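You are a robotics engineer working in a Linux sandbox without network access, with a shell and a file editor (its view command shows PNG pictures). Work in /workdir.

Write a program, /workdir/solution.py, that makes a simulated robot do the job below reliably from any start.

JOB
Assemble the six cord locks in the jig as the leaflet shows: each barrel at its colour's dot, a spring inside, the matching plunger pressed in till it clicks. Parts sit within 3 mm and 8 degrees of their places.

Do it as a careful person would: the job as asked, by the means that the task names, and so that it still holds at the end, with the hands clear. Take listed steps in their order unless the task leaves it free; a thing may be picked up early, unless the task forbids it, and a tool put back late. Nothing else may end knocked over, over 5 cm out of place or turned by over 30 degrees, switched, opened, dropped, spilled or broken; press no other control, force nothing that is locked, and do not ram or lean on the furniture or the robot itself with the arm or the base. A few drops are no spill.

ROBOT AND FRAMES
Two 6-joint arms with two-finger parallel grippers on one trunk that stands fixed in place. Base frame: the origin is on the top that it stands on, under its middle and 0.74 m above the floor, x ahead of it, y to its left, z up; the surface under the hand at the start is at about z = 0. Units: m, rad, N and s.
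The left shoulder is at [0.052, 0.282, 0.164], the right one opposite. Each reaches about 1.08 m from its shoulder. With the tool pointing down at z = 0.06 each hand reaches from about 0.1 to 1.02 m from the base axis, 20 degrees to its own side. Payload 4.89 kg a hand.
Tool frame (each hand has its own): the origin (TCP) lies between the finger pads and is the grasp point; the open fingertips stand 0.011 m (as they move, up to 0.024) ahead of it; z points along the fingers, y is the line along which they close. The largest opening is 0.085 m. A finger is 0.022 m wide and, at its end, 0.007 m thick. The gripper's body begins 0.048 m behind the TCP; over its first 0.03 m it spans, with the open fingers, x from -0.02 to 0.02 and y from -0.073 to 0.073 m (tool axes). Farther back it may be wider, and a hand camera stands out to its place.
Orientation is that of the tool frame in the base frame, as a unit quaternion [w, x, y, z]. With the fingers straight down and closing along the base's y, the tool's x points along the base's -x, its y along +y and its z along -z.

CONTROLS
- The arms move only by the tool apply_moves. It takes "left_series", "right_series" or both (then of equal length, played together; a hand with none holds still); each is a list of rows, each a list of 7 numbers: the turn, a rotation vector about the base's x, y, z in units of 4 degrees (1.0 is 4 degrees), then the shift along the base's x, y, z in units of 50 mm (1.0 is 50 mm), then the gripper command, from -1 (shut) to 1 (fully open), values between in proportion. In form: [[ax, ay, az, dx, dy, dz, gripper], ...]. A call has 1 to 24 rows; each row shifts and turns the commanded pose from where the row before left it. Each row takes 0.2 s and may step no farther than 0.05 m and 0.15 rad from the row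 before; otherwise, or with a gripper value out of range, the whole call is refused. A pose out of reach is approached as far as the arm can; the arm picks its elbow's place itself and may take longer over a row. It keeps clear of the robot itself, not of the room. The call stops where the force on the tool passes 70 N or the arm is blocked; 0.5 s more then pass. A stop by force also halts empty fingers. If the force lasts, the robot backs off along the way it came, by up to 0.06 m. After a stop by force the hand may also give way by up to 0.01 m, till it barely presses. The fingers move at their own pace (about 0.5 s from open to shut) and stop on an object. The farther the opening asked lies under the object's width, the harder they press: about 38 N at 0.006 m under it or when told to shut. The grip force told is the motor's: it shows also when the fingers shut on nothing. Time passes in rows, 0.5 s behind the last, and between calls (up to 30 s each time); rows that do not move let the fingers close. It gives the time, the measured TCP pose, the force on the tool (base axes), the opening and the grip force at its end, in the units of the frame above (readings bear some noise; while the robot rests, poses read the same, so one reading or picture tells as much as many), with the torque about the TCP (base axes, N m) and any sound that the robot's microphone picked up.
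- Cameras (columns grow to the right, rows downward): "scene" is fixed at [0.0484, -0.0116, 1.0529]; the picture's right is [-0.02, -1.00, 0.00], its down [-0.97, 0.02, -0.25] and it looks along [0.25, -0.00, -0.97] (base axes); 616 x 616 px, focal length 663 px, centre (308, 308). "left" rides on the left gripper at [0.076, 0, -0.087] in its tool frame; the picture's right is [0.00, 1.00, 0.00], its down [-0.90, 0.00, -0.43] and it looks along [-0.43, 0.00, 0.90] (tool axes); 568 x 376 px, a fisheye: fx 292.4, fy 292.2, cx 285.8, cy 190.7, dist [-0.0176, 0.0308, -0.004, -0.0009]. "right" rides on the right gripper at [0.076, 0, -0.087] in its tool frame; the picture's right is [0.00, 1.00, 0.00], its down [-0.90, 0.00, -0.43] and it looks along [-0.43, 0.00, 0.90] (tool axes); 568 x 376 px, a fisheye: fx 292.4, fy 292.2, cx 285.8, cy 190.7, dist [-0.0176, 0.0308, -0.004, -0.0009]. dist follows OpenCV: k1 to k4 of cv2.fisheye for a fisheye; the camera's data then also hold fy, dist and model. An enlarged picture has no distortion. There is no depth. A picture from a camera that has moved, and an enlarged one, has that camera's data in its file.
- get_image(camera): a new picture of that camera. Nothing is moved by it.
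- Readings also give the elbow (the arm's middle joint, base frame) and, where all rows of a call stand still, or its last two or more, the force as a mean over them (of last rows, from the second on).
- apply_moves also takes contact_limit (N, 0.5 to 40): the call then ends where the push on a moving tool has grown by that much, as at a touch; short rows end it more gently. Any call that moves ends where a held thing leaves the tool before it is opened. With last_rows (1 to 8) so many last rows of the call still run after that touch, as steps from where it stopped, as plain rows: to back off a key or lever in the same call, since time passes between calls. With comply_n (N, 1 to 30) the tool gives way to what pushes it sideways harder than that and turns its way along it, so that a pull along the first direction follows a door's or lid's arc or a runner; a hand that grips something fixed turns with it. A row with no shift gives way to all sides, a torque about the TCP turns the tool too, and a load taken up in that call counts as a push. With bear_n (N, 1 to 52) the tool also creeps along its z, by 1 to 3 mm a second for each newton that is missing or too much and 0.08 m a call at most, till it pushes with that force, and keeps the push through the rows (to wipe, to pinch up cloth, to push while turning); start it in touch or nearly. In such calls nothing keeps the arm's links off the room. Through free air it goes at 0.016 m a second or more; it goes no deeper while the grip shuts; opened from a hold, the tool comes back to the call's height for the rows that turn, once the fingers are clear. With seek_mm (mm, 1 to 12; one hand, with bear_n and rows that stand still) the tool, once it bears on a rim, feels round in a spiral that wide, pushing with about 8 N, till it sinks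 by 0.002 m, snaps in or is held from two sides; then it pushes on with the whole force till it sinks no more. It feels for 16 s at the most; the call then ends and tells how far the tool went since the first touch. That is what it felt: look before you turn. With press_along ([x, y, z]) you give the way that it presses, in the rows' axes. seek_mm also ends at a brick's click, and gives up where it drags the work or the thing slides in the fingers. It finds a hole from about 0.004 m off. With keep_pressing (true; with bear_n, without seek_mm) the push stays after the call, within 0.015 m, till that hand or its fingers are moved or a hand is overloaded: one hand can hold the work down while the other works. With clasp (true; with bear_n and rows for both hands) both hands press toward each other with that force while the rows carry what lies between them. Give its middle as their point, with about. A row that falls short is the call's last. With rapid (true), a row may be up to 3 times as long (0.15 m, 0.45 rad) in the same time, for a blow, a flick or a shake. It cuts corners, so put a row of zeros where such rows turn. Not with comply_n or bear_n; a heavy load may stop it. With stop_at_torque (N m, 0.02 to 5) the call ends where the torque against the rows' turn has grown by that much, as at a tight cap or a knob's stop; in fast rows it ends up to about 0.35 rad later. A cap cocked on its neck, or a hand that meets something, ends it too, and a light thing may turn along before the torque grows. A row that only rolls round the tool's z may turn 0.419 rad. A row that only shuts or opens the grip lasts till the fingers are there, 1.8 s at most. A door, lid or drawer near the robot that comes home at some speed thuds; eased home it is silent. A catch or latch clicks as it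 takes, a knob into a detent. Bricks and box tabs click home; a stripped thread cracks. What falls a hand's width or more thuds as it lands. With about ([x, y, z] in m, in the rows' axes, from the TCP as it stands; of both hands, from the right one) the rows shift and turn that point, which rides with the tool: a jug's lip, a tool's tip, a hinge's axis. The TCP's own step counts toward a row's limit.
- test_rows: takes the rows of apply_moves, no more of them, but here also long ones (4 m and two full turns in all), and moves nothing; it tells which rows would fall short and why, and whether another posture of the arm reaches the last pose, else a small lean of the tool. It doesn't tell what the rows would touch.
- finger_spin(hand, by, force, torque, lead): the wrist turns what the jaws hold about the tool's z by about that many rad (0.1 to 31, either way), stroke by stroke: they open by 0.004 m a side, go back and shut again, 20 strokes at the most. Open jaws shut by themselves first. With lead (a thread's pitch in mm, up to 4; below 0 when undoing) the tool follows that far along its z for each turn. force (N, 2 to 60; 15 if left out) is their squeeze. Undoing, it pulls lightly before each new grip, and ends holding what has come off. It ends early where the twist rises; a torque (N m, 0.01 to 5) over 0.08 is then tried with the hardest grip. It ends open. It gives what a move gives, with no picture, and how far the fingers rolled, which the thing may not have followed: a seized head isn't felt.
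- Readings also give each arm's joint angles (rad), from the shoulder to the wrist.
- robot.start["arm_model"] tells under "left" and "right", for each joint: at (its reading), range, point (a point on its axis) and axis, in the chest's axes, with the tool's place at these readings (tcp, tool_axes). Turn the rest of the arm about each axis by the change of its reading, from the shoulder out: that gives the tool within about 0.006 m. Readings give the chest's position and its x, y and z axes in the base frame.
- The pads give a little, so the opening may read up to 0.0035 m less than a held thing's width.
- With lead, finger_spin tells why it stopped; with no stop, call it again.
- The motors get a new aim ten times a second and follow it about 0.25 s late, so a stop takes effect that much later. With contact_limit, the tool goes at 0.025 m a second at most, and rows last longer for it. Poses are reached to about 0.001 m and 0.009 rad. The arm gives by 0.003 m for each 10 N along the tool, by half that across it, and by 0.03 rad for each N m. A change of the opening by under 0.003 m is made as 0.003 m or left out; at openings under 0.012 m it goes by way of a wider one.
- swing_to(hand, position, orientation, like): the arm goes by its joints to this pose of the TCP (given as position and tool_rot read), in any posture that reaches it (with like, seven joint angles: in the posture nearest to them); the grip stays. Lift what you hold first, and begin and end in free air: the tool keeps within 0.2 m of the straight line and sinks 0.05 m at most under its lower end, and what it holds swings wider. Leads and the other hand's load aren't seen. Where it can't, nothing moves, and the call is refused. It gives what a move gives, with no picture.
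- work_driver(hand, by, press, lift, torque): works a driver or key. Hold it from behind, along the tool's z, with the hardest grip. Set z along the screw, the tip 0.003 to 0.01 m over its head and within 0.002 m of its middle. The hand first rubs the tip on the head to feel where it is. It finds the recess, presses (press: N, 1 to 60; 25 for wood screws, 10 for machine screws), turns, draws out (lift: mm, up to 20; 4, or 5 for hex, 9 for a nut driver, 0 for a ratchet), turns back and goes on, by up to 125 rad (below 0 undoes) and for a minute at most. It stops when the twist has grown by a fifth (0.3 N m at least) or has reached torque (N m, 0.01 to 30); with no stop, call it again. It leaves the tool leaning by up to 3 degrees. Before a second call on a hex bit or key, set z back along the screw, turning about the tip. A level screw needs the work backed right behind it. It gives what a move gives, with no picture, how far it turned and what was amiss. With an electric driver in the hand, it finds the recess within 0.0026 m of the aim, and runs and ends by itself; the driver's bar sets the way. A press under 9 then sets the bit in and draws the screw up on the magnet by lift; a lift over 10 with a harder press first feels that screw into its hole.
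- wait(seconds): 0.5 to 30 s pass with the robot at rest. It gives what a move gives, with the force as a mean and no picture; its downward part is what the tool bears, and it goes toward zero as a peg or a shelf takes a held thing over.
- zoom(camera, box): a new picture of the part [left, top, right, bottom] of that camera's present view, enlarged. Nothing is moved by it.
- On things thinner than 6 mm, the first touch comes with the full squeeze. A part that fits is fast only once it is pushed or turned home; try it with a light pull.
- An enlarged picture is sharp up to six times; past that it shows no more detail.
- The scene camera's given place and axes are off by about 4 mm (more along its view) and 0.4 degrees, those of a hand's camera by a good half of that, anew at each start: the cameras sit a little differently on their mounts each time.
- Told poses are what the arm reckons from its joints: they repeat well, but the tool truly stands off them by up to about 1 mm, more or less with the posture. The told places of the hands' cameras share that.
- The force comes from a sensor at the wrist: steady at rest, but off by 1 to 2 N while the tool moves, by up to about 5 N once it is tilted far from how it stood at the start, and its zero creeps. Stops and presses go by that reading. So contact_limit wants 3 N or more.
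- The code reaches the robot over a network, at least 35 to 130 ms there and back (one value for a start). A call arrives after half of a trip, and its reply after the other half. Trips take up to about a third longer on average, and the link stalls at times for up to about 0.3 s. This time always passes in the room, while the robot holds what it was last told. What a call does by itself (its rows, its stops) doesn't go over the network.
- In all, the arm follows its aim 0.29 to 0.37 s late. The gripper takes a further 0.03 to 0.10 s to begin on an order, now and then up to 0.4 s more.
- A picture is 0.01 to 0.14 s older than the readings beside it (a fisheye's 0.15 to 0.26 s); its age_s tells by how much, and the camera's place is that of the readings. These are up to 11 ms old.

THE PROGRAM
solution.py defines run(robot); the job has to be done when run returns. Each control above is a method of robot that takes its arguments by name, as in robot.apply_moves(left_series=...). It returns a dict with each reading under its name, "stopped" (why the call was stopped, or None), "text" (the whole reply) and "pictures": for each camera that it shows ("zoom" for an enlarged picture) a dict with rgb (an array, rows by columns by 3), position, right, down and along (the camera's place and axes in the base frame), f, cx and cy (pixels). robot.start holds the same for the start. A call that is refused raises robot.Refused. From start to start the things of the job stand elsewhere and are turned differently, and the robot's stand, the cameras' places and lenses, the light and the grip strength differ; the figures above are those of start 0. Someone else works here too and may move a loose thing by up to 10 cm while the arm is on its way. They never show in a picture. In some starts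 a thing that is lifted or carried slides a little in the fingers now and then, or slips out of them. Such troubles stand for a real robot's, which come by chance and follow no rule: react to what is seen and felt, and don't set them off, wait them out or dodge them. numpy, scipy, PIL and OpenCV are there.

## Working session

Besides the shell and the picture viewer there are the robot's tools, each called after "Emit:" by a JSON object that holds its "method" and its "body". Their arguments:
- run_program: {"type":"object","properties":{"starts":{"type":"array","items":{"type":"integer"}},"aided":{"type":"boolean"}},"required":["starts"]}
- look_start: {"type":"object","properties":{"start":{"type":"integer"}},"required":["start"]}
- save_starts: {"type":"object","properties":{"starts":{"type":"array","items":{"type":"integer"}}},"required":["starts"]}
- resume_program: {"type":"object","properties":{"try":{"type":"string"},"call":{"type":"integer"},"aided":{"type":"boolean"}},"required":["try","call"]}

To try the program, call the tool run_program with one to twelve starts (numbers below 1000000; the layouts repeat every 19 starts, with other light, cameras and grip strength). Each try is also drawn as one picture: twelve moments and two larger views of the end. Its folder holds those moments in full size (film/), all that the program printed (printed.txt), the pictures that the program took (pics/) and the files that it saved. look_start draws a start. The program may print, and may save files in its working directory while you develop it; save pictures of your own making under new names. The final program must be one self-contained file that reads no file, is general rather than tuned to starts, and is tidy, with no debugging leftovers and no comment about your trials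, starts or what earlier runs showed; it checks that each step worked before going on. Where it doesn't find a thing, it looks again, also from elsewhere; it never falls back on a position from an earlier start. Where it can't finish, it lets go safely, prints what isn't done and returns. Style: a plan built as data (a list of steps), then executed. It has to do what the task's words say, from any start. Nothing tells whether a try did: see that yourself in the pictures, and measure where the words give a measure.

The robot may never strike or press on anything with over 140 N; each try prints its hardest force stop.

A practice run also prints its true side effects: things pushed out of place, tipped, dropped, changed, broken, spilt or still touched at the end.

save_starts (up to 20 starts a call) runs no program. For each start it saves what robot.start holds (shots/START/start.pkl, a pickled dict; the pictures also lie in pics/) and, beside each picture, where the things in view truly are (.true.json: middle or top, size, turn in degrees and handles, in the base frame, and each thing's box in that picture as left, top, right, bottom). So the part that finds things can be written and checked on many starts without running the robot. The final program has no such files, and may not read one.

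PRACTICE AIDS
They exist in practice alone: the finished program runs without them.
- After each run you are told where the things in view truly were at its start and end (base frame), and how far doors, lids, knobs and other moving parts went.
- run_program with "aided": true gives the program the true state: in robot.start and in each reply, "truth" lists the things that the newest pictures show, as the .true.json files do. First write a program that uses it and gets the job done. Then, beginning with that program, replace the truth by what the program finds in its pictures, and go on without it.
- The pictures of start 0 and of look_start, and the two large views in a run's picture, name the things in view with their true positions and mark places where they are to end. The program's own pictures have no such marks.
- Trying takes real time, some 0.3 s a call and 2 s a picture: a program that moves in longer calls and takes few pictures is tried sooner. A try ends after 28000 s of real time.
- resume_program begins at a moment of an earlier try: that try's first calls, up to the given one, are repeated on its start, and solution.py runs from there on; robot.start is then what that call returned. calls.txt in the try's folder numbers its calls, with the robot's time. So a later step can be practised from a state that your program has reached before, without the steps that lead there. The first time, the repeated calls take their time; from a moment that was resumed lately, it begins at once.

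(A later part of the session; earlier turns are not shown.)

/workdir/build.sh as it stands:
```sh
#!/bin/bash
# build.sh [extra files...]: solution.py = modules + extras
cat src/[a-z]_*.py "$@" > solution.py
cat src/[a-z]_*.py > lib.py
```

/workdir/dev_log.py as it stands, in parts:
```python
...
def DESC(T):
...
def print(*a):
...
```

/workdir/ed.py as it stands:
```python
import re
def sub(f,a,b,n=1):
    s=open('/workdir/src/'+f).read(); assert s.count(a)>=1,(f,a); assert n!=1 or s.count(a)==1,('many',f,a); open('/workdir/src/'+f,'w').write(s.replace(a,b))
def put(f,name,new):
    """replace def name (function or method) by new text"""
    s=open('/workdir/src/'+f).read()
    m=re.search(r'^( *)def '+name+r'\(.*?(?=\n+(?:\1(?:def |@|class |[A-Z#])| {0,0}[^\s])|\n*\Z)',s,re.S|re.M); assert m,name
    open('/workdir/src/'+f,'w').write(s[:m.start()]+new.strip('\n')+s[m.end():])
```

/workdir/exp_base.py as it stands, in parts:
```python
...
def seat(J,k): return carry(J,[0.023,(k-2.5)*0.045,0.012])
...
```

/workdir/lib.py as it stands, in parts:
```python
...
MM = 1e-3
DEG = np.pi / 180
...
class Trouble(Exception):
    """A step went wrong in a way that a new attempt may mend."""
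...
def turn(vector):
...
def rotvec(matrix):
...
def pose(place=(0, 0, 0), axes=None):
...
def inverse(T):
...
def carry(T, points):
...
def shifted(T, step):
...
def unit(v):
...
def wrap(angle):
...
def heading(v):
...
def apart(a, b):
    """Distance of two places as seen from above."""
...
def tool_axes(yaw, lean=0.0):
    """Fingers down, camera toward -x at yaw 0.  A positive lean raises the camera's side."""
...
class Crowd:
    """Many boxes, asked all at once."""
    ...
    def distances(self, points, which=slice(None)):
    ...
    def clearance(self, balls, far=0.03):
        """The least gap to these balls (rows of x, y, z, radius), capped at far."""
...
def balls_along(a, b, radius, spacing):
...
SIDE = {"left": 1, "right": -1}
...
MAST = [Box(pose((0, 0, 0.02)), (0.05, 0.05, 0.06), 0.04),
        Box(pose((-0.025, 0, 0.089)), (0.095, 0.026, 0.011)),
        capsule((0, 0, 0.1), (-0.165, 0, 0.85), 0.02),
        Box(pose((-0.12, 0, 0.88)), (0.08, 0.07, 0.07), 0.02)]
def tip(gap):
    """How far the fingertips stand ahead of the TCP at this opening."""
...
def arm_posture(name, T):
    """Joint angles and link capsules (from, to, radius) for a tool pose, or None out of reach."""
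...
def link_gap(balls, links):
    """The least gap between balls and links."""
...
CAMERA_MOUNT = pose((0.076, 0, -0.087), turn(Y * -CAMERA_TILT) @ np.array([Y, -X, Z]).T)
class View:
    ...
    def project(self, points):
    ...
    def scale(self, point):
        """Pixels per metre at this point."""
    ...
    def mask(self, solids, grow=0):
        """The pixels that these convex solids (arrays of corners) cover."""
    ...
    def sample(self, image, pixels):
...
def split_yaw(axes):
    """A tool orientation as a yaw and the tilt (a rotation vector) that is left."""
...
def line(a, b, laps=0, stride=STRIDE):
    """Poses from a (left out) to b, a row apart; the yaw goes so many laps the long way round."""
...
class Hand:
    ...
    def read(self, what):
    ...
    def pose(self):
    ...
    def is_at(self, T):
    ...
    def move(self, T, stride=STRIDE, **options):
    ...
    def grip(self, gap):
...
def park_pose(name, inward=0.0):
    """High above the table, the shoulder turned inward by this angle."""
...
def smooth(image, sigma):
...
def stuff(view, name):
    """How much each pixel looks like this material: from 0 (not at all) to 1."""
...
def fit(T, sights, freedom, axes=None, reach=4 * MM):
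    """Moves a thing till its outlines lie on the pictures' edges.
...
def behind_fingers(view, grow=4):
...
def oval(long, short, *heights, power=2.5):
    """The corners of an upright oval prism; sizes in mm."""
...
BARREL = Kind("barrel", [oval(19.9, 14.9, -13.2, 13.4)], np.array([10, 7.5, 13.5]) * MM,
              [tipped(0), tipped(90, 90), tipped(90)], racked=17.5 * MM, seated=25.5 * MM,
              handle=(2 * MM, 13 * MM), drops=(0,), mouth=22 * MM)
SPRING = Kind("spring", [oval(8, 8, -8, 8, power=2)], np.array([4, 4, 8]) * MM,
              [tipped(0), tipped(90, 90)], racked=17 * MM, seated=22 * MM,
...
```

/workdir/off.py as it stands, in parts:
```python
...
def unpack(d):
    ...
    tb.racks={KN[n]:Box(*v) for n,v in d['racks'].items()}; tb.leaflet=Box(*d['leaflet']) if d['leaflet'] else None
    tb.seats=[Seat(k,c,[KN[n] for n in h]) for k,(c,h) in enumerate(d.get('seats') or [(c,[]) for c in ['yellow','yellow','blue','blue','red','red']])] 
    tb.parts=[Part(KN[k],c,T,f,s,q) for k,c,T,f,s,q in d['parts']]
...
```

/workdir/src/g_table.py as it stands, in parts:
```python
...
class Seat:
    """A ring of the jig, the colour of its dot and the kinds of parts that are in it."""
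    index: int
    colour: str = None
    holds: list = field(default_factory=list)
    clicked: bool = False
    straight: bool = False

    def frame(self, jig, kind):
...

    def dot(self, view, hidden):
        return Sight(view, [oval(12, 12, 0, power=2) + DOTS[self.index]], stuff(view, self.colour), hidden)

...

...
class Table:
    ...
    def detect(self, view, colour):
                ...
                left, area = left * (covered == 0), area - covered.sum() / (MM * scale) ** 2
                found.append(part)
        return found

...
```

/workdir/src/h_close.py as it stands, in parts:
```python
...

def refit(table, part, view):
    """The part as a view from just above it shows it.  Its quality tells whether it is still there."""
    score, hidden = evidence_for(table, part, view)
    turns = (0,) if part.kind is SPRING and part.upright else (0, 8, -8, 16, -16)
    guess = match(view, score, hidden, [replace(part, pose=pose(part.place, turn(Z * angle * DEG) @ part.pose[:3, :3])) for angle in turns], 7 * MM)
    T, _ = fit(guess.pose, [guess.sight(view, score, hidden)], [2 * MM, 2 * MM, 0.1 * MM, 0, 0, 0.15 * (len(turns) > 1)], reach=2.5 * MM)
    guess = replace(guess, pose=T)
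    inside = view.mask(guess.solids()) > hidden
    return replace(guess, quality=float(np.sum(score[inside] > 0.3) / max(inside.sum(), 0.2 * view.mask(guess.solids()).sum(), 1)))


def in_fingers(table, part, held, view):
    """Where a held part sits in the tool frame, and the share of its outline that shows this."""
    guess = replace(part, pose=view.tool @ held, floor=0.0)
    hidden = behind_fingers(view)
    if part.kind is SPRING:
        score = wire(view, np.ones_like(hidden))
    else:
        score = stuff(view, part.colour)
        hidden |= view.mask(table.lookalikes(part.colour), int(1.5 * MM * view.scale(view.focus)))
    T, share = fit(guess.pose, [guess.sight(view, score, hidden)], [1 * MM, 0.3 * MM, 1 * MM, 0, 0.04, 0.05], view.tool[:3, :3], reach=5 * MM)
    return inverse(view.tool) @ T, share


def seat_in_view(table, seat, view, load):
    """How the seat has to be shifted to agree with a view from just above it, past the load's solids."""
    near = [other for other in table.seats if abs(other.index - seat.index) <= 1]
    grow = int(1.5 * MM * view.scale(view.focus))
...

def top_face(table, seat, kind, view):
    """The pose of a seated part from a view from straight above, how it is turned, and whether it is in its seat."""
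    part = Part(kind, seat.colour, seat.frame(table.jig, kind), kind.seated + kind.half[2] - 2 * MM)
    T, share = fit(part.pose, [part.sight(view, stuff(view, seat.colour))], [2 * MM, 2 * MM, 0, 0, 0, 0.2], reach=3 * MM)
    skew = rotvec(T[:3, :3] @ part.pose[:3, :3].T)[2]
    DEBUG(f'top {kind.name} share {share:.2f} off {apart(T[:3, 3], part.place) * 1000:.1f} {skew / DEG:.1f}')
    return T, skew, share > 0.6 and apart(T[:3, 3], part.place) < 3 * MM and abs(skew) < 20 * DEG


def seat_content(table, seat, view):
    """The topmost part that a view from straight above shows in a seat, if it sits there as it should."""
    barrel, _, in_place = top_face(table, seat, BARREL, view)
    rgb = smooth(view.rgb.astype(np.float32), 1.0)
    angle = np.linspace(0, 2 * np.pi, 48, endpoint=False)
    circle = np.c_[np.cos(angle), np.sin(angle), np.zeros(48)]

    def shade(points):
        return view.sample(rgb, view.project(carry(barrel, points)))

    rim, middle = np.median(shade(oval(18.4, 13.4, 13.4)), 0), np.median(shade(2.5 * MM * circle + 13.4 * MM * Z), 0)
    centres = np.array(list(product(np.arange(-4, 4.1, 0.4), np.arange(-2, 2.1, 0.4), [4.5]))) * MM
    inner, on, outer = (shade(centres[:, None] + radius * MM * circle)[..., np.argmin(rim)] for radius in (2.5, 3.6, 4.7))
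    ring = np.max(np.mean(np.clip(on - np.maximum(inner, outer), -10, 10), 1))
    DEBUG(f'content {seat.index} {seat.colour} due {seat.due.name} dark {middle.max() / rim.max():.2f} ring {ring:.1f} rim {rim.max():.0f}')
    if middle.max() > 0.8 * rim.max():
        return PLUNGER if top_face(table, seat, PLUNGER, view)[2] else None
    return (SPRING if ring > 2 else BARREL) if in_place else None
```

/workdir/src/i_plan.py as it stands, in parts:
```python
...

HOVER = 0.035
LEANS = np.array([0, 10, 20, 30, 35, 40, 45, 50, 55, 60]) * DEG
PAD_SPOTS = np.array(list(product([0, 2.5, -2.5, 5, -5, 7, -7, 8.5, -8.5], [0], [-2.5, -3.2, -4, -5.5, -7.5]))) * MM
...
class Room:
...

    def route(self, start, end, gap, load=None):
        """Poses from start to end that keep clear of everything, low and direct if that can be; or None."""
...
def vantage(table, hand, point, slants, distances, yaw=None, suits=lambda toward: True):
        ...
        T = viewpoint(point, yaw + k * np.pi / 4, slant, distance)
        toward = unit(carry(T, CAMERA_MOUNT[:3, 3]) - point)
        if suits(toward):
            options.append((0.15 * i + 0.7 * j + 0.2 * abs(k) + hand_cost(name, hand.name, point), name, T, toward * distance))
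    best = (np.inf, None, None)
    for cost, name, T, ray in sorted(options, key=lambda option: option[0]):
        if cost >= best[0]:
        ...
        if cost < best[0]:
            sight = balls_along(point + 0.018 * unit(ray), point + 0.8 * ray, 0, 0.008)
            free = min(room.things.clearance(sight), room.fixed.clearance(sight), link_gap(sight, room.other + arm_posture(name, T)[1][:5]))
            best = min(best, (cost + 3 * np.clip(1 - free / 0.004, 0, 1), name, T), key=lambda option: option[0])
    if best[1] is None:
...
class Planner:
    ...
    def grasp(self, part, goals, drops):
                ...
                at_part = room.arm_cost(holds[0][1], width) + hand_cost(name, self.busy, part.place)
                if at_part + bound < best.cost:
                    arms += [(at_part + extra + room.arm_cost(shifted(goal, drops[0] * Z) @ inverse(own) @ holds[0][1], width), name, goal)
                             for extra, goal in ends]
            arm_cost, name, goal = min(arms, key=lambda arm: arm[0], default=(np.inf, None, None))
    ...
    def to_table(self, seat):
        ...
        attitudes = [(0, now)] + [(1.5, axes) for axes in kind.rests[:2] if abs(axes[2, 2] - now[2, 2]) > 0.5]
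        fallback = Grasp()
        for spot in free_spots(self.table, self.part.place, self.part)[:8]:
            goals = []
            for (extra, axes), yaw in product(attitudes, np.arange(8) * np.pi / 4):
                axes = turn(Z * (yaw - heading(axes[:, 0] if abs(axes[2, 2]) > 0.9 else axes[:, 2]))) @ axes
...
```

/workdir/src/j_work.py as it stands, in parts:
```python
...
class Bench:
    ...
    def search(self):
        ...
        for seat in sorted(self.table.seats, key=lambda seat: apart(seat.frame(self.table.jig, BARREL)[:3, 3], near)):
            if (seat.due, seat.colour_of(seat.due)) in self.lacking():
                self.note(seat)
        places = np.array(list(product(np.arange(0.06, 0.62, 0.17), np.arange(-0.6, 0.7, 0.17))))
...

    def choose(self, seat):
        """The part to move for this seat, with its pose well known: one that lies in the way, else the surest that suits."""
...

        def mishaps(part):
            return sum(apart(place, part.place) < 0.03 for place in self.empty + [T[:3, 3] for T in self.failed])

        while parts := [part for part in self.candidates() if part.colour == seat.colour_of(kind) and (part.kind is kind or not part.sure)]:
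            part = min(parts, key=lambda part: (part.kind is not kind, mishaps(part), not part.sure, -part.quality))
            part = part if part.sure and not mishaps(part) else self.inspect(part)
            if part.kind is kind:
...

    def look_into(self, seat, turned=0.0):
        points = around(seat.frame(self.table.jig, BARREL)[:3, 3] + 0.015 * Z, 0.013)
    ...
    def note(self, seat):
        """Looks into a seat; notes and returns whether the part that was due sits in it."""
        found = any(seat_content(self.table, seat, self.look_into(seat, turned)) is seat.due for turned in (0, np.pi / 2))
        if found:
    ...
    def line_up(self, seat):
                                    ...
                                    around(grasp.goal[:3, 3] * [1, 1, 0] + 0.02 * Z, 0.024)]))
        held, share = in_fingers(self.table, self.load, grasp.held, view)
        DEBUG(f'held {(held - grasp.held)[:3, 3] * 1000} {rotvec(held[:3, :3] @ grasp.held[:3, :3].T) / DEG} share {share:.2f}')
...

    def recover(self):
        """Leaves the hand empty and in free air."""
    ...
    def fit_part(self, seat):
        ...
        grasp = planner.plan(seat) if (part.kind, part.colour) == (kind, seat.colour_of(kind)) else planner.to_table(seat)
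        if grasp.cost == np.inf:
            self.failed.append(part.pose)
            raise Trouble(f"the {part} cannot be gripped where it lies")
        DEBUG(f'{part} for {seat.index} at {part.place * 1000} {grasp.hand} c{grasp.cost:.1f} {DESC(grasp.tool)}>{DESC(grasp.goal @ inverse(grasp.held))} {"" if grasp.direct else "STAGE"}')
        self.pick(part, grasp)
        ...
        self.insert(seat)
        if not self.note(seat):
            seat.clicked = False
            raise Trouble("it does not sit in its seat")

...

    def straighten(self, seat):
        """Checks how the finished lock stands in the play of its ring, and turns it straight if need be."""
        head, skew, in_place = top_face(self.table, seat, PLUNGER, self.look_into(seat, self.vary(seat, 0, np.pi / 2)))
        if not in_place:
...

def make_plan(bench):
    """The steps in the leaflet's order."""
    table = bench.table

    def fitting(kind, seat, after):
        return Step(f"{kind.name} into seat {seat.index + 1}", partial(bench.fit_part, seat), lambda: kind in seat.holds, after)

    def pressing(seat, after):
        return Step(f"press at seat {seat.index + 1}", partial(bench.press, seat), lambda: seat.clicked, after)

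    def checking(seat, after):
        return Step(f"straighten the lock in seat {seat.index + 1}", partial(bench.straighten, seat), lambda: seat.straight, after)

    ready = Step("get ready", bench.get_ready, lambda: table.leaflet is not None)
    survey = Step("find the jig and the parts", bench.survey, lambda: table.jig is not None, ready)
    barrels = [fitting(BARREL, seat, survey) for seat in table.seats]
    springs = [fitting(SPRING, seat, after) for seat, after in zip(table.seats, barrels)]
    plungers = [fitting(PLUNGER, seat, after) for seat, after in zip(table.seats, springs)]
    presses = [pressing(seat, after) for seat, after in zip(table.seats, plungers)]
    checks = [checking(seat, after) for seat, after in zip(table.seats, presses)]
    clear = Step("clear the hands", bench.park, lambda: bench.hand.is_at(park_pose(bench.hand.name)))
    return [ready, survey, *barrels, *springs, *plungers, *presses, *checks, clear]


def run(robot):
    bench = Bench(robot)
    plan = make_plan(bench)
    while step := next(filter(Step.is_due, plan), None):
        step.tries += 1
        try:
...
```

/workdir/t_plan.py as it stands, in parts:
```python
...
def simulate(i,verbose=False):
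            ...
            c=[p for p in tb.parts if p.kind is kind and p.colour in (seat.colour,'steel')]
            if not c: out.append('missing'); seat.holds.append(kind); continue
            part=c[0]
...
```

View /workdir/v/a.png

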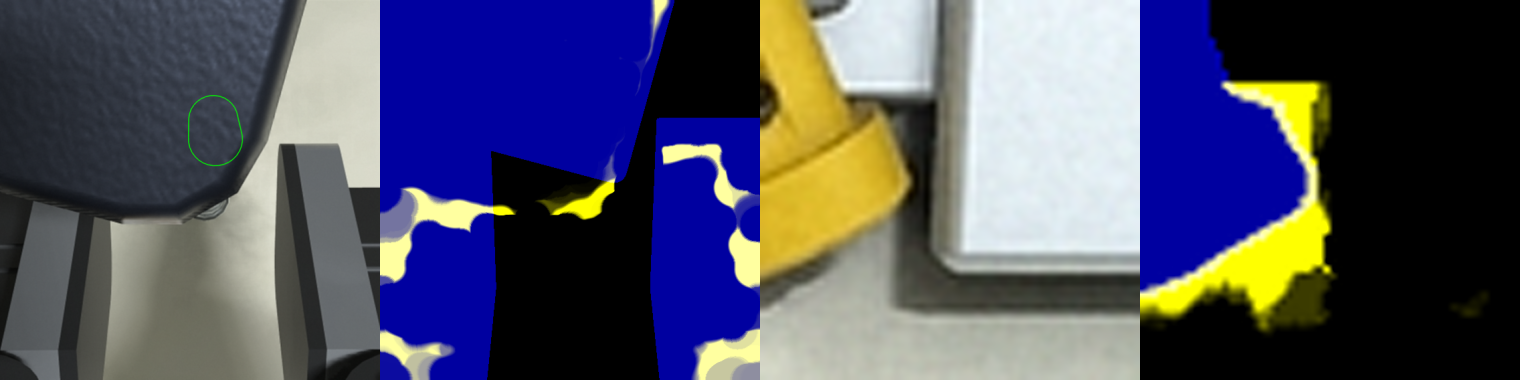

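```bash
cd /workdir
cat > e1.py <<'E'
from ed import *
# ---- seats
sub('g_table.py','''    """A ring of the jig, the colour of its dot and the kinds of parts that are in it."""
    index: int
    colour: str = None
    holds: list = field(default_factory=list)
    clicked: bool = False
    straight: bool = False
''','''    """A ring of the jig, the colour of its dot, the kinds of parts that are in it and their poses as last seen."""
    index: int
    colour: str = None
    holds: tuple = ()
    seen: dict = field(default_factory=dict)
    clicked: bool = False
    checked: bool = False
''')
sub('g_table.py','''    def dot(self, view, hidden):''','''    def skew(self, jig, kind):
        """How far the part of this kind is turned out of line."""
        return wrap(heading(self.seen[kind][:3, 0]) - heading(self.frame(jig, kind)[:3, 0]))

    def dot(self, view, hidden):''')
sub('g_table.py','''                found.append(part)
        return found''','''                found.append(replace(part, sure=part.sure and part.quality > 0.65))
        return found''')
# ---- close looks
put('h_close.py','refit','''
def refit(table, part, view):
    """The part as a view from just above it shows it.  Its quality tells whether it is still there."""
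    score, hidden = evidence_for(table, part, view)
    if np.mean(hidden[view.mask(part.solids()) > 0]) > 0.8:
        return replace(part, quality=1.0)
    turns = (0,) if part.kind is SPRING and part.upright else (0, 8, -8, 16, -16)
    guesses = [replace(part, pose=pose(part.place, turn(Z * angle * DEG) @ part.pose[:3, :3])) for angle in turns]
    guess = match(view, score, hidden, guesses, 7 * MM)
    freedom = [2 * MM, 2 * MM, 0.1 * MM, 0, 0, 0.15 * (len(turns) > 1)]
    guess = replace(guess, pose=fit(guess.pose, [guess.sight(view, score, hidden)], freedom, reach=2.5 * MM)[0])
    whole = view.mask(guess.solids())
    inside = whole > hidden
    return replace(guess, quality=float(np.sum(score[inside] > 0.3) / max(inside.sum(), 0.2 * whole.sum(), 1)))
''')
put('h_close.py','in_fingers','''
def in_fingers(table, part, held, view):
    """Where a held part sits in the tool frame, and the share of its outline that shows this.  It may have slid down."""
    guess = replace(part, pose=view.tool @ held, floor=0.0)
    hidden = behind_fingers(view)
    if part.kind is SPRING:
        score = wire(view, np.ones_like(hidden))
    else:
        score = stuff(view, part.colour)
        hidden |= view.mask(table.lookalikes(part.colour), int(1.5 * MM * view.scale(view.focus)))
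    sights, axes = [guess.sight(view, score, hidden)], turn(Z * split_yaw(view.tool[:3, :3])[0])
    fits = [(*fit(shifted(guess.pose, -slid * Z), sights, [0.8 * MM, 0.3 * MM, 1.5 * MM, 0, swing, 0.05], axes), doubt)
            for slid, swing, doubt in ((0, 0.04, 0), (3 * MM, 0.15, 0.15), (6 * MM, 0.15, 0.2))]
    T, share, _ = max(fits, key=lambda entry: entry[1] - entry[2])
    return inverse(view.tool) @ T, share
''')
put('h_close.py','top_face','''
def top_face(table, seat, kind, view):
    """A seated part in a view from straight above: its pose, whether that fits its seat, and whether its paint shows at all."""
    part = Part(kind, seat.colour, seat.frame(table.jig, kind), kind.seated + kind.half[2] - 2 * MM)
    paint = np.ptp(smooth(view.rgb.astype(np.float32), 0.8), axis=-1) * (stuff(view, seat.colour) > 0.2)
    rim = view.sample(paint, view.project(carry(part.pose, oval(17, 12, kind.half[2] / MM))))
    sight = part.sight(view, np.clip(paint / max(np.median(rim), 5), 0, 1))
    T, share = fit(part.pose, [sight], [2 * MM, 2 * MM, 0, 0, 0, 0.2], reach=3 * MM)
    skew = rotvec(T[:3, :3] @ part.pose[:3, :3].T)[2]
    DEBUG(f'top {kind.name} share {share:.2f} off {apart(T[:3, 3], part.place) * 1000:.1f} {skew / DEG:.1f}')
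    return T, share > 0.7 and apart(T[:3, 3], part.place) < 3 * MM and abs(skew) < 25 * DEG, np.mean(rim > 5) > 0.2
''')
put('h_close.py','seat_content','''
def seat_content(table, seat, view):
    """What a view from straight above shows in a seat: its kinds of parts (None if they are amiss), and the poses seen."""
    barrel, in_place, shows = top_face(table, seat, BARREL, view)
    if not shows:
        return (), {}
    rgb = smooth(view.rgb.astype(np.float32), 1.0)
    circle = oval(2, 2, 0, power=2)

    def shade(points):
        return view.sample(rgb, view.project(carry(barrel, points)))

    rim, middle = np.median(shade(oval(18.4, 13.4, 13.4)), 0), np.median(shade(oval(5, 5, 13.4, power=2)), 0)
    centres = np.array(list(product(np.arange(-4, 4.1, 0.4), np.arange(-2, 2.1, 0.4), [4.5]))) * MM
    inner, on, outer = (shade(centres[:, None] + radius * circle)[..., np.argmin(rim)] for radius in (2.5, 3.6, 4.7))
    coil = np.max(np.mean(np.clip(on - np.maximum(inner, outer), -10, 10), 1))
    DEBUG(f'content {seat.index} {seat.colour} holds {len(seat.holds)} dark {middle.max() / rim.max():.2f} ring {coil:.1f} rim {rim.max():.0f}')
    if middle.max() > 0.7 * rim.max():
        plunger, in_place, _ = top_face(table, seat, PLUNGER, view)
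        return (KINDS, {PLUNGER: plunger}) if in_place and SPRING in seat.holds else (None, {})
    return (KINDS[:2 if coil > 2 else 1], {BARREL: barrel}) if in_place else (None, {})
''')
# ---- planner
sub('i_plan.py','''    def route(self, start''','''    def blindness(self, T, point):
        """The cost of what stands between the camera at this pose and the point."""
        ray = carry(T, CAMERA_MOUNT[:3, 3]) - point
        sight = balls_along(point + 0.018 * unit(ray), point + 0.8 * ray, 0, 0.008)
        free = min(self.things.clearance(sight), self.fixed.clearance(sight) - 0.005,
                   link_gap(sight, self.other + arm_posture(self.name, T)[1][:5]))
        return 3 * np.clip(1 - free / 0.004, 0, 1)

    def route(self, start''')
sub('i_plan.py','''        toward = unit(carry(T, CAMERA_MOUNT[:3, 3]) - point)
        if suits(toward):
            options.append((0.15 * i + 0.7 * j + 0.2 * abs(k) + hand_cost(name, hand.name, point), name, T, toward * distance))
    best = (np.inf, None, None)
    for cost, name, T, ray in sorted''','''        if suits(unit(carry(T, CAMERA_MOUNT[:3, 3]) - point)):
            options.append((0.15 * i + 0.7 * j + 0.2 * abs(k) + hand_cost(name, hand.name, point), name, T))
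    best = (np.inf, None, None)
    for cost, name, T in sorted''')
sub('i_plan.py','''            sight = balls_along(point + 0.018 * unit(ray), point + 0.8 * ray, 0, 0.008)
            free = min(room.things.clearance(sight), room.fixed.clearance(sight), link_gap(sight, room.other + arm_posture(name, T)[1][:5]))
            best = min(best, (cost + 3 * np.clip(1 - free / 0.004, 0, 1), name, T), key''','''            best = min(best, (cost + room.blindness(T, point), name, T), key''')
sub('i_plan.py','''                if at_part + bound < best.cost:
                    arms +=''','''                if at_part + bound < best.cost:
                    at_part += room.blindness(shifted(holds[0][1], HOVER * Z), part.place) / 2
                    arms +=''')
sub('i_plan.py','''        fallback = Grasp()
        for spot in''','''        fallback = Grasp()
        if self.grasp(self.part, [(0, shifted(self.part.pose, HOVER * Z))], (0,)).cost == np.inf:
            return fallback
        for spot in''')
open('src/i_plan.py','a').write('''
    def way_out(self):
        """How to drag the part into the open: a hand, the pose that sets its shut fingertips on it, and the step; or None."""
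        corners = np.vstack(self.part.solids())
        top = corners[corners[:, 2] > corners[:, 2].max() - 0.7 * MM].mean(0)
        crowd = Crowd(self.table.obstacles(self.part)[1:] + MAST)
        shares = np.array([[0.25], [0.5], [0.75], [1]])
        options = []
        for angle in np.arange(12) * np.pi / 6:
            step = turn(Z * angle) @ X * DRAG
            options.append((np.exp(-crowd.distances(self.part.place + shares * step) / (8 * MM)).sum(), step))
        for _, step in sorted(options, key=lambda option: option[0])[:3]:
            ways = []
            for name, yaw, lean, x, y in product(SIDE, np.arange(8) * np.pi / 4, (0, 25 * DEG), (0, 4, -4), (0, 4, -4)):
                axes = tool_axes(heading(step) + yaw, lean)
                tool = pose(top - axes @ [x * MM, y * MM, tip(0)], axes)
                room = min(self.fingers(shifted(tool, share * step - MM * Z), 0.0) for share in (0, 0.5, 1))
                cost = crowding(room, 0.7 * MM, 3 * MM) + 0.1 * np.hypot(x, y) + 3 * lean + hand_cost(name, self.busy, top)
                ways.append((cost, name, tool))
            for cost, name, tool in sorted(ways, key=lambda way: way[0]):
                if cost + self.rooms[name].arm_cost(tool, 0.0) < 6:
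                    return name, tool, step
''')
sub('i_plan.py','HOVER = 0.035\n','HOVER, DRAG = 0.035, 0.025\n')
# ---- work
sub('j_work.py','''            if (seat.due, seat.colour_of(seat.due)) in self.lacking():
                self.note(seat)''','''            if (seat.due, seat.colour_of(seat.due)) in self.lacking():
                self.note(seat, len(seat.holds))''')
put('j_work.py','look_into','''
    def look_into(self, seat, turned):
        points = around(seat.frame(self.table.jig, BARREL)[:3, 3] + 0.015 * Z, 0.013)
        return self.look_at(points, [0], [0.18, 0.24, 0.32], yaw=split_yaw(self.hand.aim[:3, :3])[0] + turned)
''')
put('j_work.py','note','''
    def note(self, seat, expected):
        """Looks into a seat and notes what it holds; returns whether that is the expected number of parts."""
        for turned in (0, np.pi / 2):
            kinds, poses = seat_content(self.table, seat, self.look_into(seat, turned))
            if kinds is not None and (len(kinds) >= expected or turned):
                seat.holds, seat.clicked = kinds, seat.clicked and PLUNGER in kinds
                seat.seen.update(poses)
                return len(kinds) == expected
        return False
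''')
sub('j_work.py','''        def mishaps(part):
            return sum(apart(place, part.place) < 0.03 for place in self.empty + [T[:3, 3] for T in self.failed])

''','')
sub('j_work.py','''mishaps(part), not part.sure''','''self.mishaps(part), not part.sure''')
sub('j_work.py','''not mishaps(part) else''','''not self.mishaps(part) else''')
sub('j_work.py','''    def choose(self''','''    def mishaps(self, part):
        """How often something went wrong near this part."""
        return sum(apart(place, part.place) < 0.03 for place in self.empty + [T[:3, 3] for T in self.failed])

    def choose(self''')
sub('j_work.py','''    def recover(self):''','''    def drag(self, part, way_out):
        """Draws a part that cannot be gripped into the open, under the shut fingertips."""
        if way_out is None:
            raise Trouble(f"the {part} cannot be reached")
        name, tool, step = way_out
        DEBUG(f'drag {part} {name} {DESC(tool)} by {step * 1000}')
        self.use(name)
        self.hand.grip(0.0)
        self.travel(shifted(tool, HOVER * Z))
        if self.lower(shifted(tool, -4 * MM * Z)):
            self.hand.move(shifted(self.hand.aim, step), stride=2 * MM, bear_n=TOUCH, press_along=[0, 0, -1])
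        DEBUG(f'dragged {(self.hand.pose - tool)[:3, 3] * 1000} {self.hand.read("force")}')
        self.lift()
        self.table.parts.remove(part)
        self.table.notice(self.tile(*(part.place + step / 2)[:2], 0.05, slants=[0, 15], distances=[0.25, 0.33]))

    def recover(self):''')
sub('j_work.py','''        if grasp.cost == np.inf:
            self.failed.append(part.pose)
            raise Trouble(f"the {part} cannot be gripped where it lies")
''','''        if grasp.cost == np.inf or self.mishaps(part) > 2:
            self.failed.append(part.pose)
            if self.mishaps(part) > 1:
                return self.drag(part, planner.way_out())
            raise Trouble(f"the {part} cannot be gripped where it lies")
''')
sub('j_work.py','''        if not self.note(seat):
            seat.clicked = False
            raise Trouble("it does not sit in its seat")''','''        if not self.note(seat, len(seat.holds) + 1):
            raise Trouble("it does not sit in its seat")''')
put('j_work.py','straighten','''
    def straighten(self, seat, kind):
        """Turns a seated part that stands askew in its play."""
        seen, width = seat.seen[kind], 2 * kind.half[1]
        tips = seen[:3, 3] + (kind.handle[0] - MM) * Z
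        tool = self.stand_over(tips, heading(seen[:3, 0]) + np.array([0, np.pi]), width + 8 * MM)
        if self.lower(tool) < 3 * MM:
            self.hand.grip(width - SQUEEZE[BARREL])
            self.hand.move(pose(tool[:3, 3], turn(Z * -seat.skew(self.table.jig, kind)) @ tool[:3, :3]))
            self.hand.grip(width + 8 * MM)
        self.lift()
        self.note(seat, len(seat.holds))

    def check(self, seat):
        seat.checked = self.note(seat, len(KINDS))
        if not seat.checked:
            raise Trouble("the lock does not show as it should")
''')
put('j_work.py','make_plan','''
def make_plan(bench):
    """The steps in the leaflet's order."""
    table = bench.table
    ready = Step("get ready", bench.get_ready, lambda: table.leaflet is not None)
    survey = Step("find the jig and the parts", bench.survey, lambda: table.jig is not None, ready)
    clear = Step("clear the hands", bench.park, lambda: bench.hand.is_at(park_pose(bench.hand.name)))

    def stages(seat):
        """The steps for one seat, stage by stage."""
        where = f"in seat {seat.index + 1}"

        def fitting(kind, after):
            return Step(f"set the {kind.name} {where}", partial(bench.fit_part, seat), lambda: kind in seat.holds, after)

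        def straightening(kind, after):
            return Step(f"straighten the {kind.name} {where}", partial(bench.straighten, seat, kind),
                        lambda: kind in seat.seen and abs(seat.skew(table.jig, kind)) < MOST_SKEW, after)

        barrel = fitting(BARREL, survey)
        spring = fitting(SPRING, barrel)
        plunger = fitting(PLUNGER, spring)
        press = Step(f"press the plunger {where}", partial(bench.press, seat), lambda: seat.clicked, plunger)
        check = Step(f"check the lock {where}", partial(bench.check, seat), lambda: seat.checked, press)
        return [barrel, straightening(BARREL, barrel)], [spring], [plunger, straightening(PLUNGER, plunger), press], [check]

    work = [step for stage in zip(*map(stages, table.seats)) for steps in stage for step in steps]
    return [ready, survey, *work, clear]
''')
E
python3 e1.py && sed -i "s/Seat(k,c,\[KN\[n\] for n in h\])/Seat(k,c,tuple(KN[n] for n in h))/" off.py && sed -i 's/seat.holds.append(kind)/seat.holds+=(kind,)/' t_plan.py && cat > t9.py <<'E'
exec(open('off.py').read())
V=loadrun('15'); tb=V[67].table
part=min(tb.parts,key=lambda p:apart(p.place,(0.322,-0.092)))
t=time.time(); P=Planner(tb,part,'left',[]); print(P.plan(tb.seats[3]).cost,time.time()-t)
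w=P.way_out(); print(w,time.time()-t)
for s in ('15','0'):
  V=loadrun(s); DEBUG=lambda s:None
  for k,v in enumerate(V):
    if v.tag=='line_up':
        part=Part(KN[v.load[0]],v.load[1],np.eye(4)); held,share=in_fingers(v.table,part,v.load[2],v)
        P=v.tool@held; t=min(v.truth,key=lambda t:np.linalg.norm(t['centre']-P[:3,3]))
        print(s,k,v.load[0],(t['centre']-(v.tool@v.load[2])[:3,3])*1000,(t['centre']-P[:3,3])*1000,round(share,2))
E
python3 t9.py | sed 's/  */ /g' | cut -c1-100
```

```text
inf 3.1718223094940186
('left', array([[ 0.866, 0.5 , 0. , 0.33 ],
 [ 0.5 , -0.866, 0. , -0.093],
 [ 0. , 0. , -1. , 0.044],
 [ 0. , 0. , 0. , 1. ]]), array([-0.022, -0.012, 0. ])) 3.489189863204956
15 16 barrel [0.104 0.743 0.398] [0.027 0.706 0.502] 0.88
15 19 barrel [ 0.242 -0.03 0.899] [0.168 0.01 0.736] 0.97
15 22 barrel [0.585 0.658 0.001] [0.634 0.625 0.083] 1.0
15 25 barrel [ 0.828 0.835 -0.001] [0.484 0.847 0.245] 0.73
15 28 barrel [ 0.351 -0.083 0.403] [ 0.374 -0.148 0.207] 1.0
15 31 barrel [0.649 0.808 0.899] [0.636 0.819 0.857] 1.0
15 34 spring [ 0.3 0.204 -0.394] [ 0.273 0.632 -1.531] 0.33
15 37 spring [ 0.119 -0.711 -0.601] [-0.13 -0.594 -0.599] 0.57
15 40 spring [ 0.072 0.062 -0.219] [ 0.203 0.331 -1.395] 0.53
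15 43 spring [ 0.658 -0.383 -0.499] [ 0.497 -0.289 -0.658] 0.32
15 46 spring [ 0.572 -0.517 -1. ] [ 0.571 -0.481 -1.08 ] 0.14
15 49 spring [ 0.246 -0.624 0.102] [ 0.292 -0.432 0.539] 0.34
15 52 plunger [ 0.786 -0.547 -50.898] [ 0.671 -0.337 -51.021] 0.79
15 57 plunger [ 1.375 0.225 -51.492] [ 1.275 0.262 -51.464] 0.97
15 64 plunger [-0.47 0.542 -0.601] [-0.564 0.223 -0.252] 0.89
0 16 barrel [0.333 0.157 0.101] [0.338 0.187 0.215] 0.9
0 19 barrel [ 0.646 -0.217 0.503] [ 0.614 -0.168 0.125] 1.0
0 22 barrel [-0.25 0.447 0.294] [-0.203 0.541 0.297] 0.98
0 25 barrel [ 0.418 -0.063 0.999] [0.388 0.056 0.697] 0.97
0 28 barrel [0.142 0.704 0.786] [0.145 0.832 0.73 ] 0.98
0 31 barrel [0.059 0.295 0.701] [-0.005 0.298 0.747] 1.0
0 45 spring [ 0.203 0.144 -0.098] [ 0.207 -0.087 -1.009] 0.19
0 48 spring [ 0.327 -0.227 -0.099] [ 0.284 -0.163 0.21 ] 0.36
0 51 spring [-0.166 -0.309 -0.2 ] [-0.178 -0.312 -0.153] 0.28
0 54 spring [0.385 0.001 0.3 ] [0.396 0.096 0.334] 0.3
0 57 spring [-0.118 0.753 -0.595] [-0.037 0.772 -0.988] 0.53
0 64 spring [-0.219 -0.163 0.467] [-0.201 -0.385 0. ] 0.26
0 69 plunger [ 0.696 -0.085 -0.223] [ 0.822 0.005 -0.009] 0.98
0 77 plunger [-0.289 -0.271 0.166] [-0.148 -0.133 0.314] 0.9
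0 80 plunger [-0.082 0.007 0.201] [-0.371 0.127 0.497] 0.88
0 83 plunger [ 0.084 -0.043 0.501] [ 0.059 -0.025 0.515] 0.94
0 88 plunger [ 0.992 0.606 -0.454] [ 1.078 0.731 -0.083] 0.9
0 93 plunger [0.228 0.656 0.141] [0.356 0.619 0.309] 0.92
```

```bash
cd /workdir && cat > e1.py <<'E'
from ed import *
sub('j_work.py','''        if grasp.cost == np.inf or self.mishaps(part) > 2:
            self.failed.append(part.pose)
            if self.mishaps(part) > 1:
                return self.drag(part, planner.way_out())
            raise Trouble(f"the {part} cannot be gripped where it lies")
''','''        if grasp.cost == np.inf and not self.mishaps(part):
            self.failed.append(part.pose)
            raise Trouble(f"the {part} cannot be gripped where it lies")
        if grasp.cost == np.inf or self.mishaps(part) > 3:
            return self.drag(part, planner.way_out())
''')
sub('j_work.py','''        self.table.parts.remove(part)
        self.table.notice(self.tile(*(part''','''        self.table.parts.remove(part)
        self.failed = [T for T in self.failed if apart(T[:3, 3], part.place) > 0.03]
        self.table.notice(self.tile(*(part''')
E
python3 e1.py && ./build.sh dev_log.py && python3 -c "import ast;ast.parse(open('solution.py').read())" && cat > sumlog.sh <<'E'
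#!/bin/bash
# sumlog.sh RUN: the notable lines of each start's log
for d in runs/$1_start*; do echo "== $d"; grep -E "!!|>>|drag|STAGE|weak|search|hollow|Error|real |sought" $d/log.txt | grep -vE "heard=snap stopped=$|it sank and bears|heard=snap.*stopped=$" | cut -c1-${2:-150}; done
E
chmod +x sumlog.sh
```

```text
(no output)
```

Emit:
{"method": "run_program", "body": {"starts": [15,2], "aided": true}}

```text
start 15: the program ran to its end; ended at 899 s after 617 calls; force stops 0; side effects: none; picture: runs/022_start15/film.png
truly, at the start (base frame, m): red barrel middle [0.396, 0.375, 0.018], turned -87.0 degrees; small spring middle [0.156, 0.174, 0.008], turned 178.0 degrees; red barrel middle [0.355, 0.424, 0.018], turned -109.0 degrees; small spring middle [0.136, 0.009, 0.008], turned -89.0 degrees; blue barrel middle [0.348, 0.334, 0.018], turned -92.0 degrees; small spring middle [0.294, 0.135, 0.008], turned -37.0 degrees; blue barrel middle [0.4, 0.42, 0.018], turned -75.0 degrees; small spring middle [0.14, 0.071, 0.008], turned 54.0 degrees; yellow barrel middle [0.351, 0.379, 0.018], turned -101.0 degrees; small spring middle [0.18, -0.061, 0.008], turned -161.0 degrees; yellow barrel middle [0.393, 0.33, 0.018], turned -84.0 degrees; small spring middle [0.114, 0.061, 0.008], turned 16.0 degrees; red plunger middle [0.259, -0.231, 0.017], turned -98.0 degrees; red plunger middle [0.518, -0.207, 0.007], turned -112.0 degrees; blue plunger middle [0.322, -0.092, 0.008], turned 76.0 degrees; blue plunger middle [0.454, -0.214, 0.007], turned 164.0 degrees
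truly, at the end (base frame, m): red barrel middle [0.345, 0.182, 0.026], turned 89.0 degrees; red barrel middle [0.345, 0.137, 0.026], turned 90.0 degrees; blue barrel middle [0.345, 0.093, 0.026], turned 89.0 degrees; blue barrel middle [0.345, 0.048, 0.026], turned 90.0 degrees; yellow barrel middle [0.345, -0.043, 0.026], turned 90.0 degrees; yellow barrel middle [0.345, 0.002, 0.026], turned 90.0 degrees; red plunger middle [0.345, 0.137, 0.042], turned -92.0 degrees; red plunger middle [0.345, 0.182, 0.042], turned 88.0 degrees; blue plunger middle [0.345, 0.093, 0.042], turned 90.0 degrees; blue plunger middle [0.345, 0.048, 0.042], turned 89.0 degrees; yellow plunger middle [0.345, -0.043, 0.042], turned -91.0 degrees; yellow plunger middle [0.345, 0.002, 0.042], turned 90.0 degrees
set the barrel in seat 4: the blue barrel is no longer there
set the plunger in seat 3: the blue plunger cannot be gripped where it lies
All six cord locks are assembled.

start 2: the program ran to its end; ended at 743 s after 542 calls; force stops 0; side effects: none; picture: runs/022_start2/film.png
truly, at the start (base frame, m): red barrel middle [0.258, 0.403, 0.018], turned -110.0 degrees; small spring middle [0.257, 0.276, 0.008], turned -112.0 degrees; red barrel middle [0.239, 0.463, 0.018], turned -132.0 degrees; small spring middle [0.363, 0.147, 0.008], turned 11.0 degrees; blue barrel middle [0.198, 0.384, 0.018], turned -115.0 degrees; blue barrel middle [0.279, 0.442, 0.018], turned -98.0 degrees; small spring middle [0.166, 0.043, 0.008], turned -46.0 degrees; yellow barrel middle [0.218, 0.423, 0.018], turned -124.0 degrees; small spring middle [0.134, -0.012, 0.008], turned -77.0 degrees; yellow barrel middle [0.237, 0.363, 0.018], turned -107.0 degrees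; red plunger middle [0.195, -0.185, 0.017], turned -74.0 degrees; red plunger middle [0.406, -0.259, 0.007], turned -113.0 degrees; blue plunger middle [0.182, -0.142, 0.017], turned -74.0 degrees; blue plunger middle [0.344, -0.042, 0.007], turned -109.0 degrees; yellow plunger middle [0.208, -0.228, 0.017], turned -74.0 degrees; yellow plunger middle [0.194, -0.04, 0.007], turned 0.0 degrees
truly, at the end (base frame, m): red barrel middle [0.295, 0.187, 0.026], turned -90.0 degrees; red barrel middle [0.295, 0.233, 0.026], turned 89.0 degrees; blue barrel middle [0.295, 0.142, 0.026], turned 87.0 degrees; blue barrel middle [0.295, 0.097, 0.026], turned -90.0 degrees; yellow barrel middle [0.295, 0.052, 0.026], turned -90.0 degrees; yellow barrel middle [0.295, 0.007, 0.026], turned 91.0 degrees; red plunger middle [0.295, 0.187, 0.042], turned -90.0 degrees; red plunger middle [0.295, 0.233, 0.042], turned -90.0 degrees; blue plunger middle [0.295, 0.097, 0.042], turned -90.0 degrees; blue plunger middle [0.295, 0.142, 0.042], turned 90.0 degrees; yellow plunger middle [0.295, 0.007, 0.042], turned -90.0 degrees; yellow plunger middle [0.295, 0.052, 0.042], turned 91.0 degrees
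All six cord locks are assembled.
```

```bash
cd /workdir && ./sumlog.sh 022; grep -A12 "drag blue" runs/022_start15/log.txt | cut -c1-150; grep -E "top (barrel|plunger) share (1|0.[89])" runs/022_start15/log.txt | awk '{printf "%s:%s ",$5,$NF}'; grep -B4 -A4 "no longer" runs/022_start15/log.txt | cut -c1-150
```

```text
== runs/022_start15
[167 v24 c119] !! set the barrel in seat 4: the blue barrel is no longer there
[593 v72 c426] !! set the plunger in seat 3: the blue plunger cannot be gripped where it lies
[662 v79 c468] drag blue plunger right -105/0 by [-21.7 -12.5   0. ]
[678 v79 c473] dragged [-22.6 -12.1  -5.9] [0.1, 0.6, 0.0]
[690 v82 c483] blue plunger for 3 at [318.  -93.5   6.9] right c4.3 78/0>90/0 STAGE
[899 v102 c617] !! All six cord locks are assembled.
real 694 cpu 35
== runs/022_start2
[88 v16 c64] sought at [ 0.9  0.5 -0.1]
[109 v20 c78] hollow 26 139
[209 v28 c143] sought at [ 0.6 -1.1 -0.8]
[743 v84 c542] !! All six cord locks are assembled.
real 584 cpu 25
[662 v79 c468] drag blue plunger right -105/0 by [-21.7 -12.5   0. ]
[678 v79 c473] dragged [-22.6 -12.1  -5.9] [0.1, 0.6, 0.0]
[690 v82 c483] inspect blue plunger -> blue plunger [318.  -93.5   6.9] axis [ 9.6 -2.1  1.7] x [2.1 9.8 0.1] q 0.93
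[690 v82 c483] blue plunger for 3 at [318.  -93.5   6.9] right c4.3 78/0>90/0 STAGE
[701 v83 c487] refit [ 0.2  0.8 -0. ] 0 q 0.99
[708 v83 c492] grip gap 22.9 of 23.0 F 24.5 off [-0.2 -0.  -0. ]
[725 v85 c504] inspect blue plunger -> blue plunger [ 249.9 -100.5    6.7] axis [9.8 0.  1.7] x [-0.3  9.9  1.5] q 0.95
[725 v85 c504] blue plunger for 3 at [ 249.9 -100.5    6.7] right c2.1 0/40>-9/-40 
[732 v86 c508] refit [ 0.2 -0.1  0. ] 0 q 0.97
[739 v86 c513] grip gap 19.5 of 20.0 F 23.0 off [-0.4 -0.   0.5]
[745 v87 c517] TRUE held blue plunger [-0.2  0.3 -0.7] tilt 0 yaw 90.0
[745 v87 c517] held [ 0.1 -0.1  0.1] [-0.1  0.  -0.1] share 0.85
[745 v87 c517] seat [0.9 0.4 0. ] share 0.89
barrel:-0.3 barrel:-0.5 barrel:0.9 barrel:-0.8 barrel:0.4 barrel:-0.4 barrel:-0.3 barrel:-0.6 barrel:0.9 barrel:-0.8 barrel:0.4 barrel:-0.4 plunger:-1.0 plunger:-4.9 plunger:-0.4 plunger:-1.6 plunger:0.0 plunger:-1.8 plunger:-2.0 barrel:-1.0 plunger:-1.1 barrel:-0.4 plunger:-0.4 plunger:-1.5 barrel:0.2 plunger:0.3 barrel:-1.5 plunger:-2.0 barrel:-1.4 plunger:-1.9 [158 v23 c114] top barrel share 1.00 off 0.6 0.9
[158 v23 c114] content 2 blue holds 0 dark 0.12 ring -0.5 rim 124
[158 v23 c114] blue barrel for 3 at [346.5 333.4  17.2] left c0.5 90/0>-90/-0 
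[167 v24 c119] refit [ 6.8 -7.8  0. ] 0 q 0.00
[167 v24 c119] !! set the barrel in seat 4: the blue barrel is no longer there
[204 v34 c150] survey 10 views 15 parts racks 2 tray True lacking []
[204 v34 c150] blue barrel for 3 at [395.4 337.4  17.2] left c0.8 90/0>-90/-0 
[214 v35 c154] refit [0.6 1.3 0. ] -2 q 1.00
[222 v35 c159] grip gap 14.7 of 14.9 F 20.4 off [0.6 0.  0.7]
```

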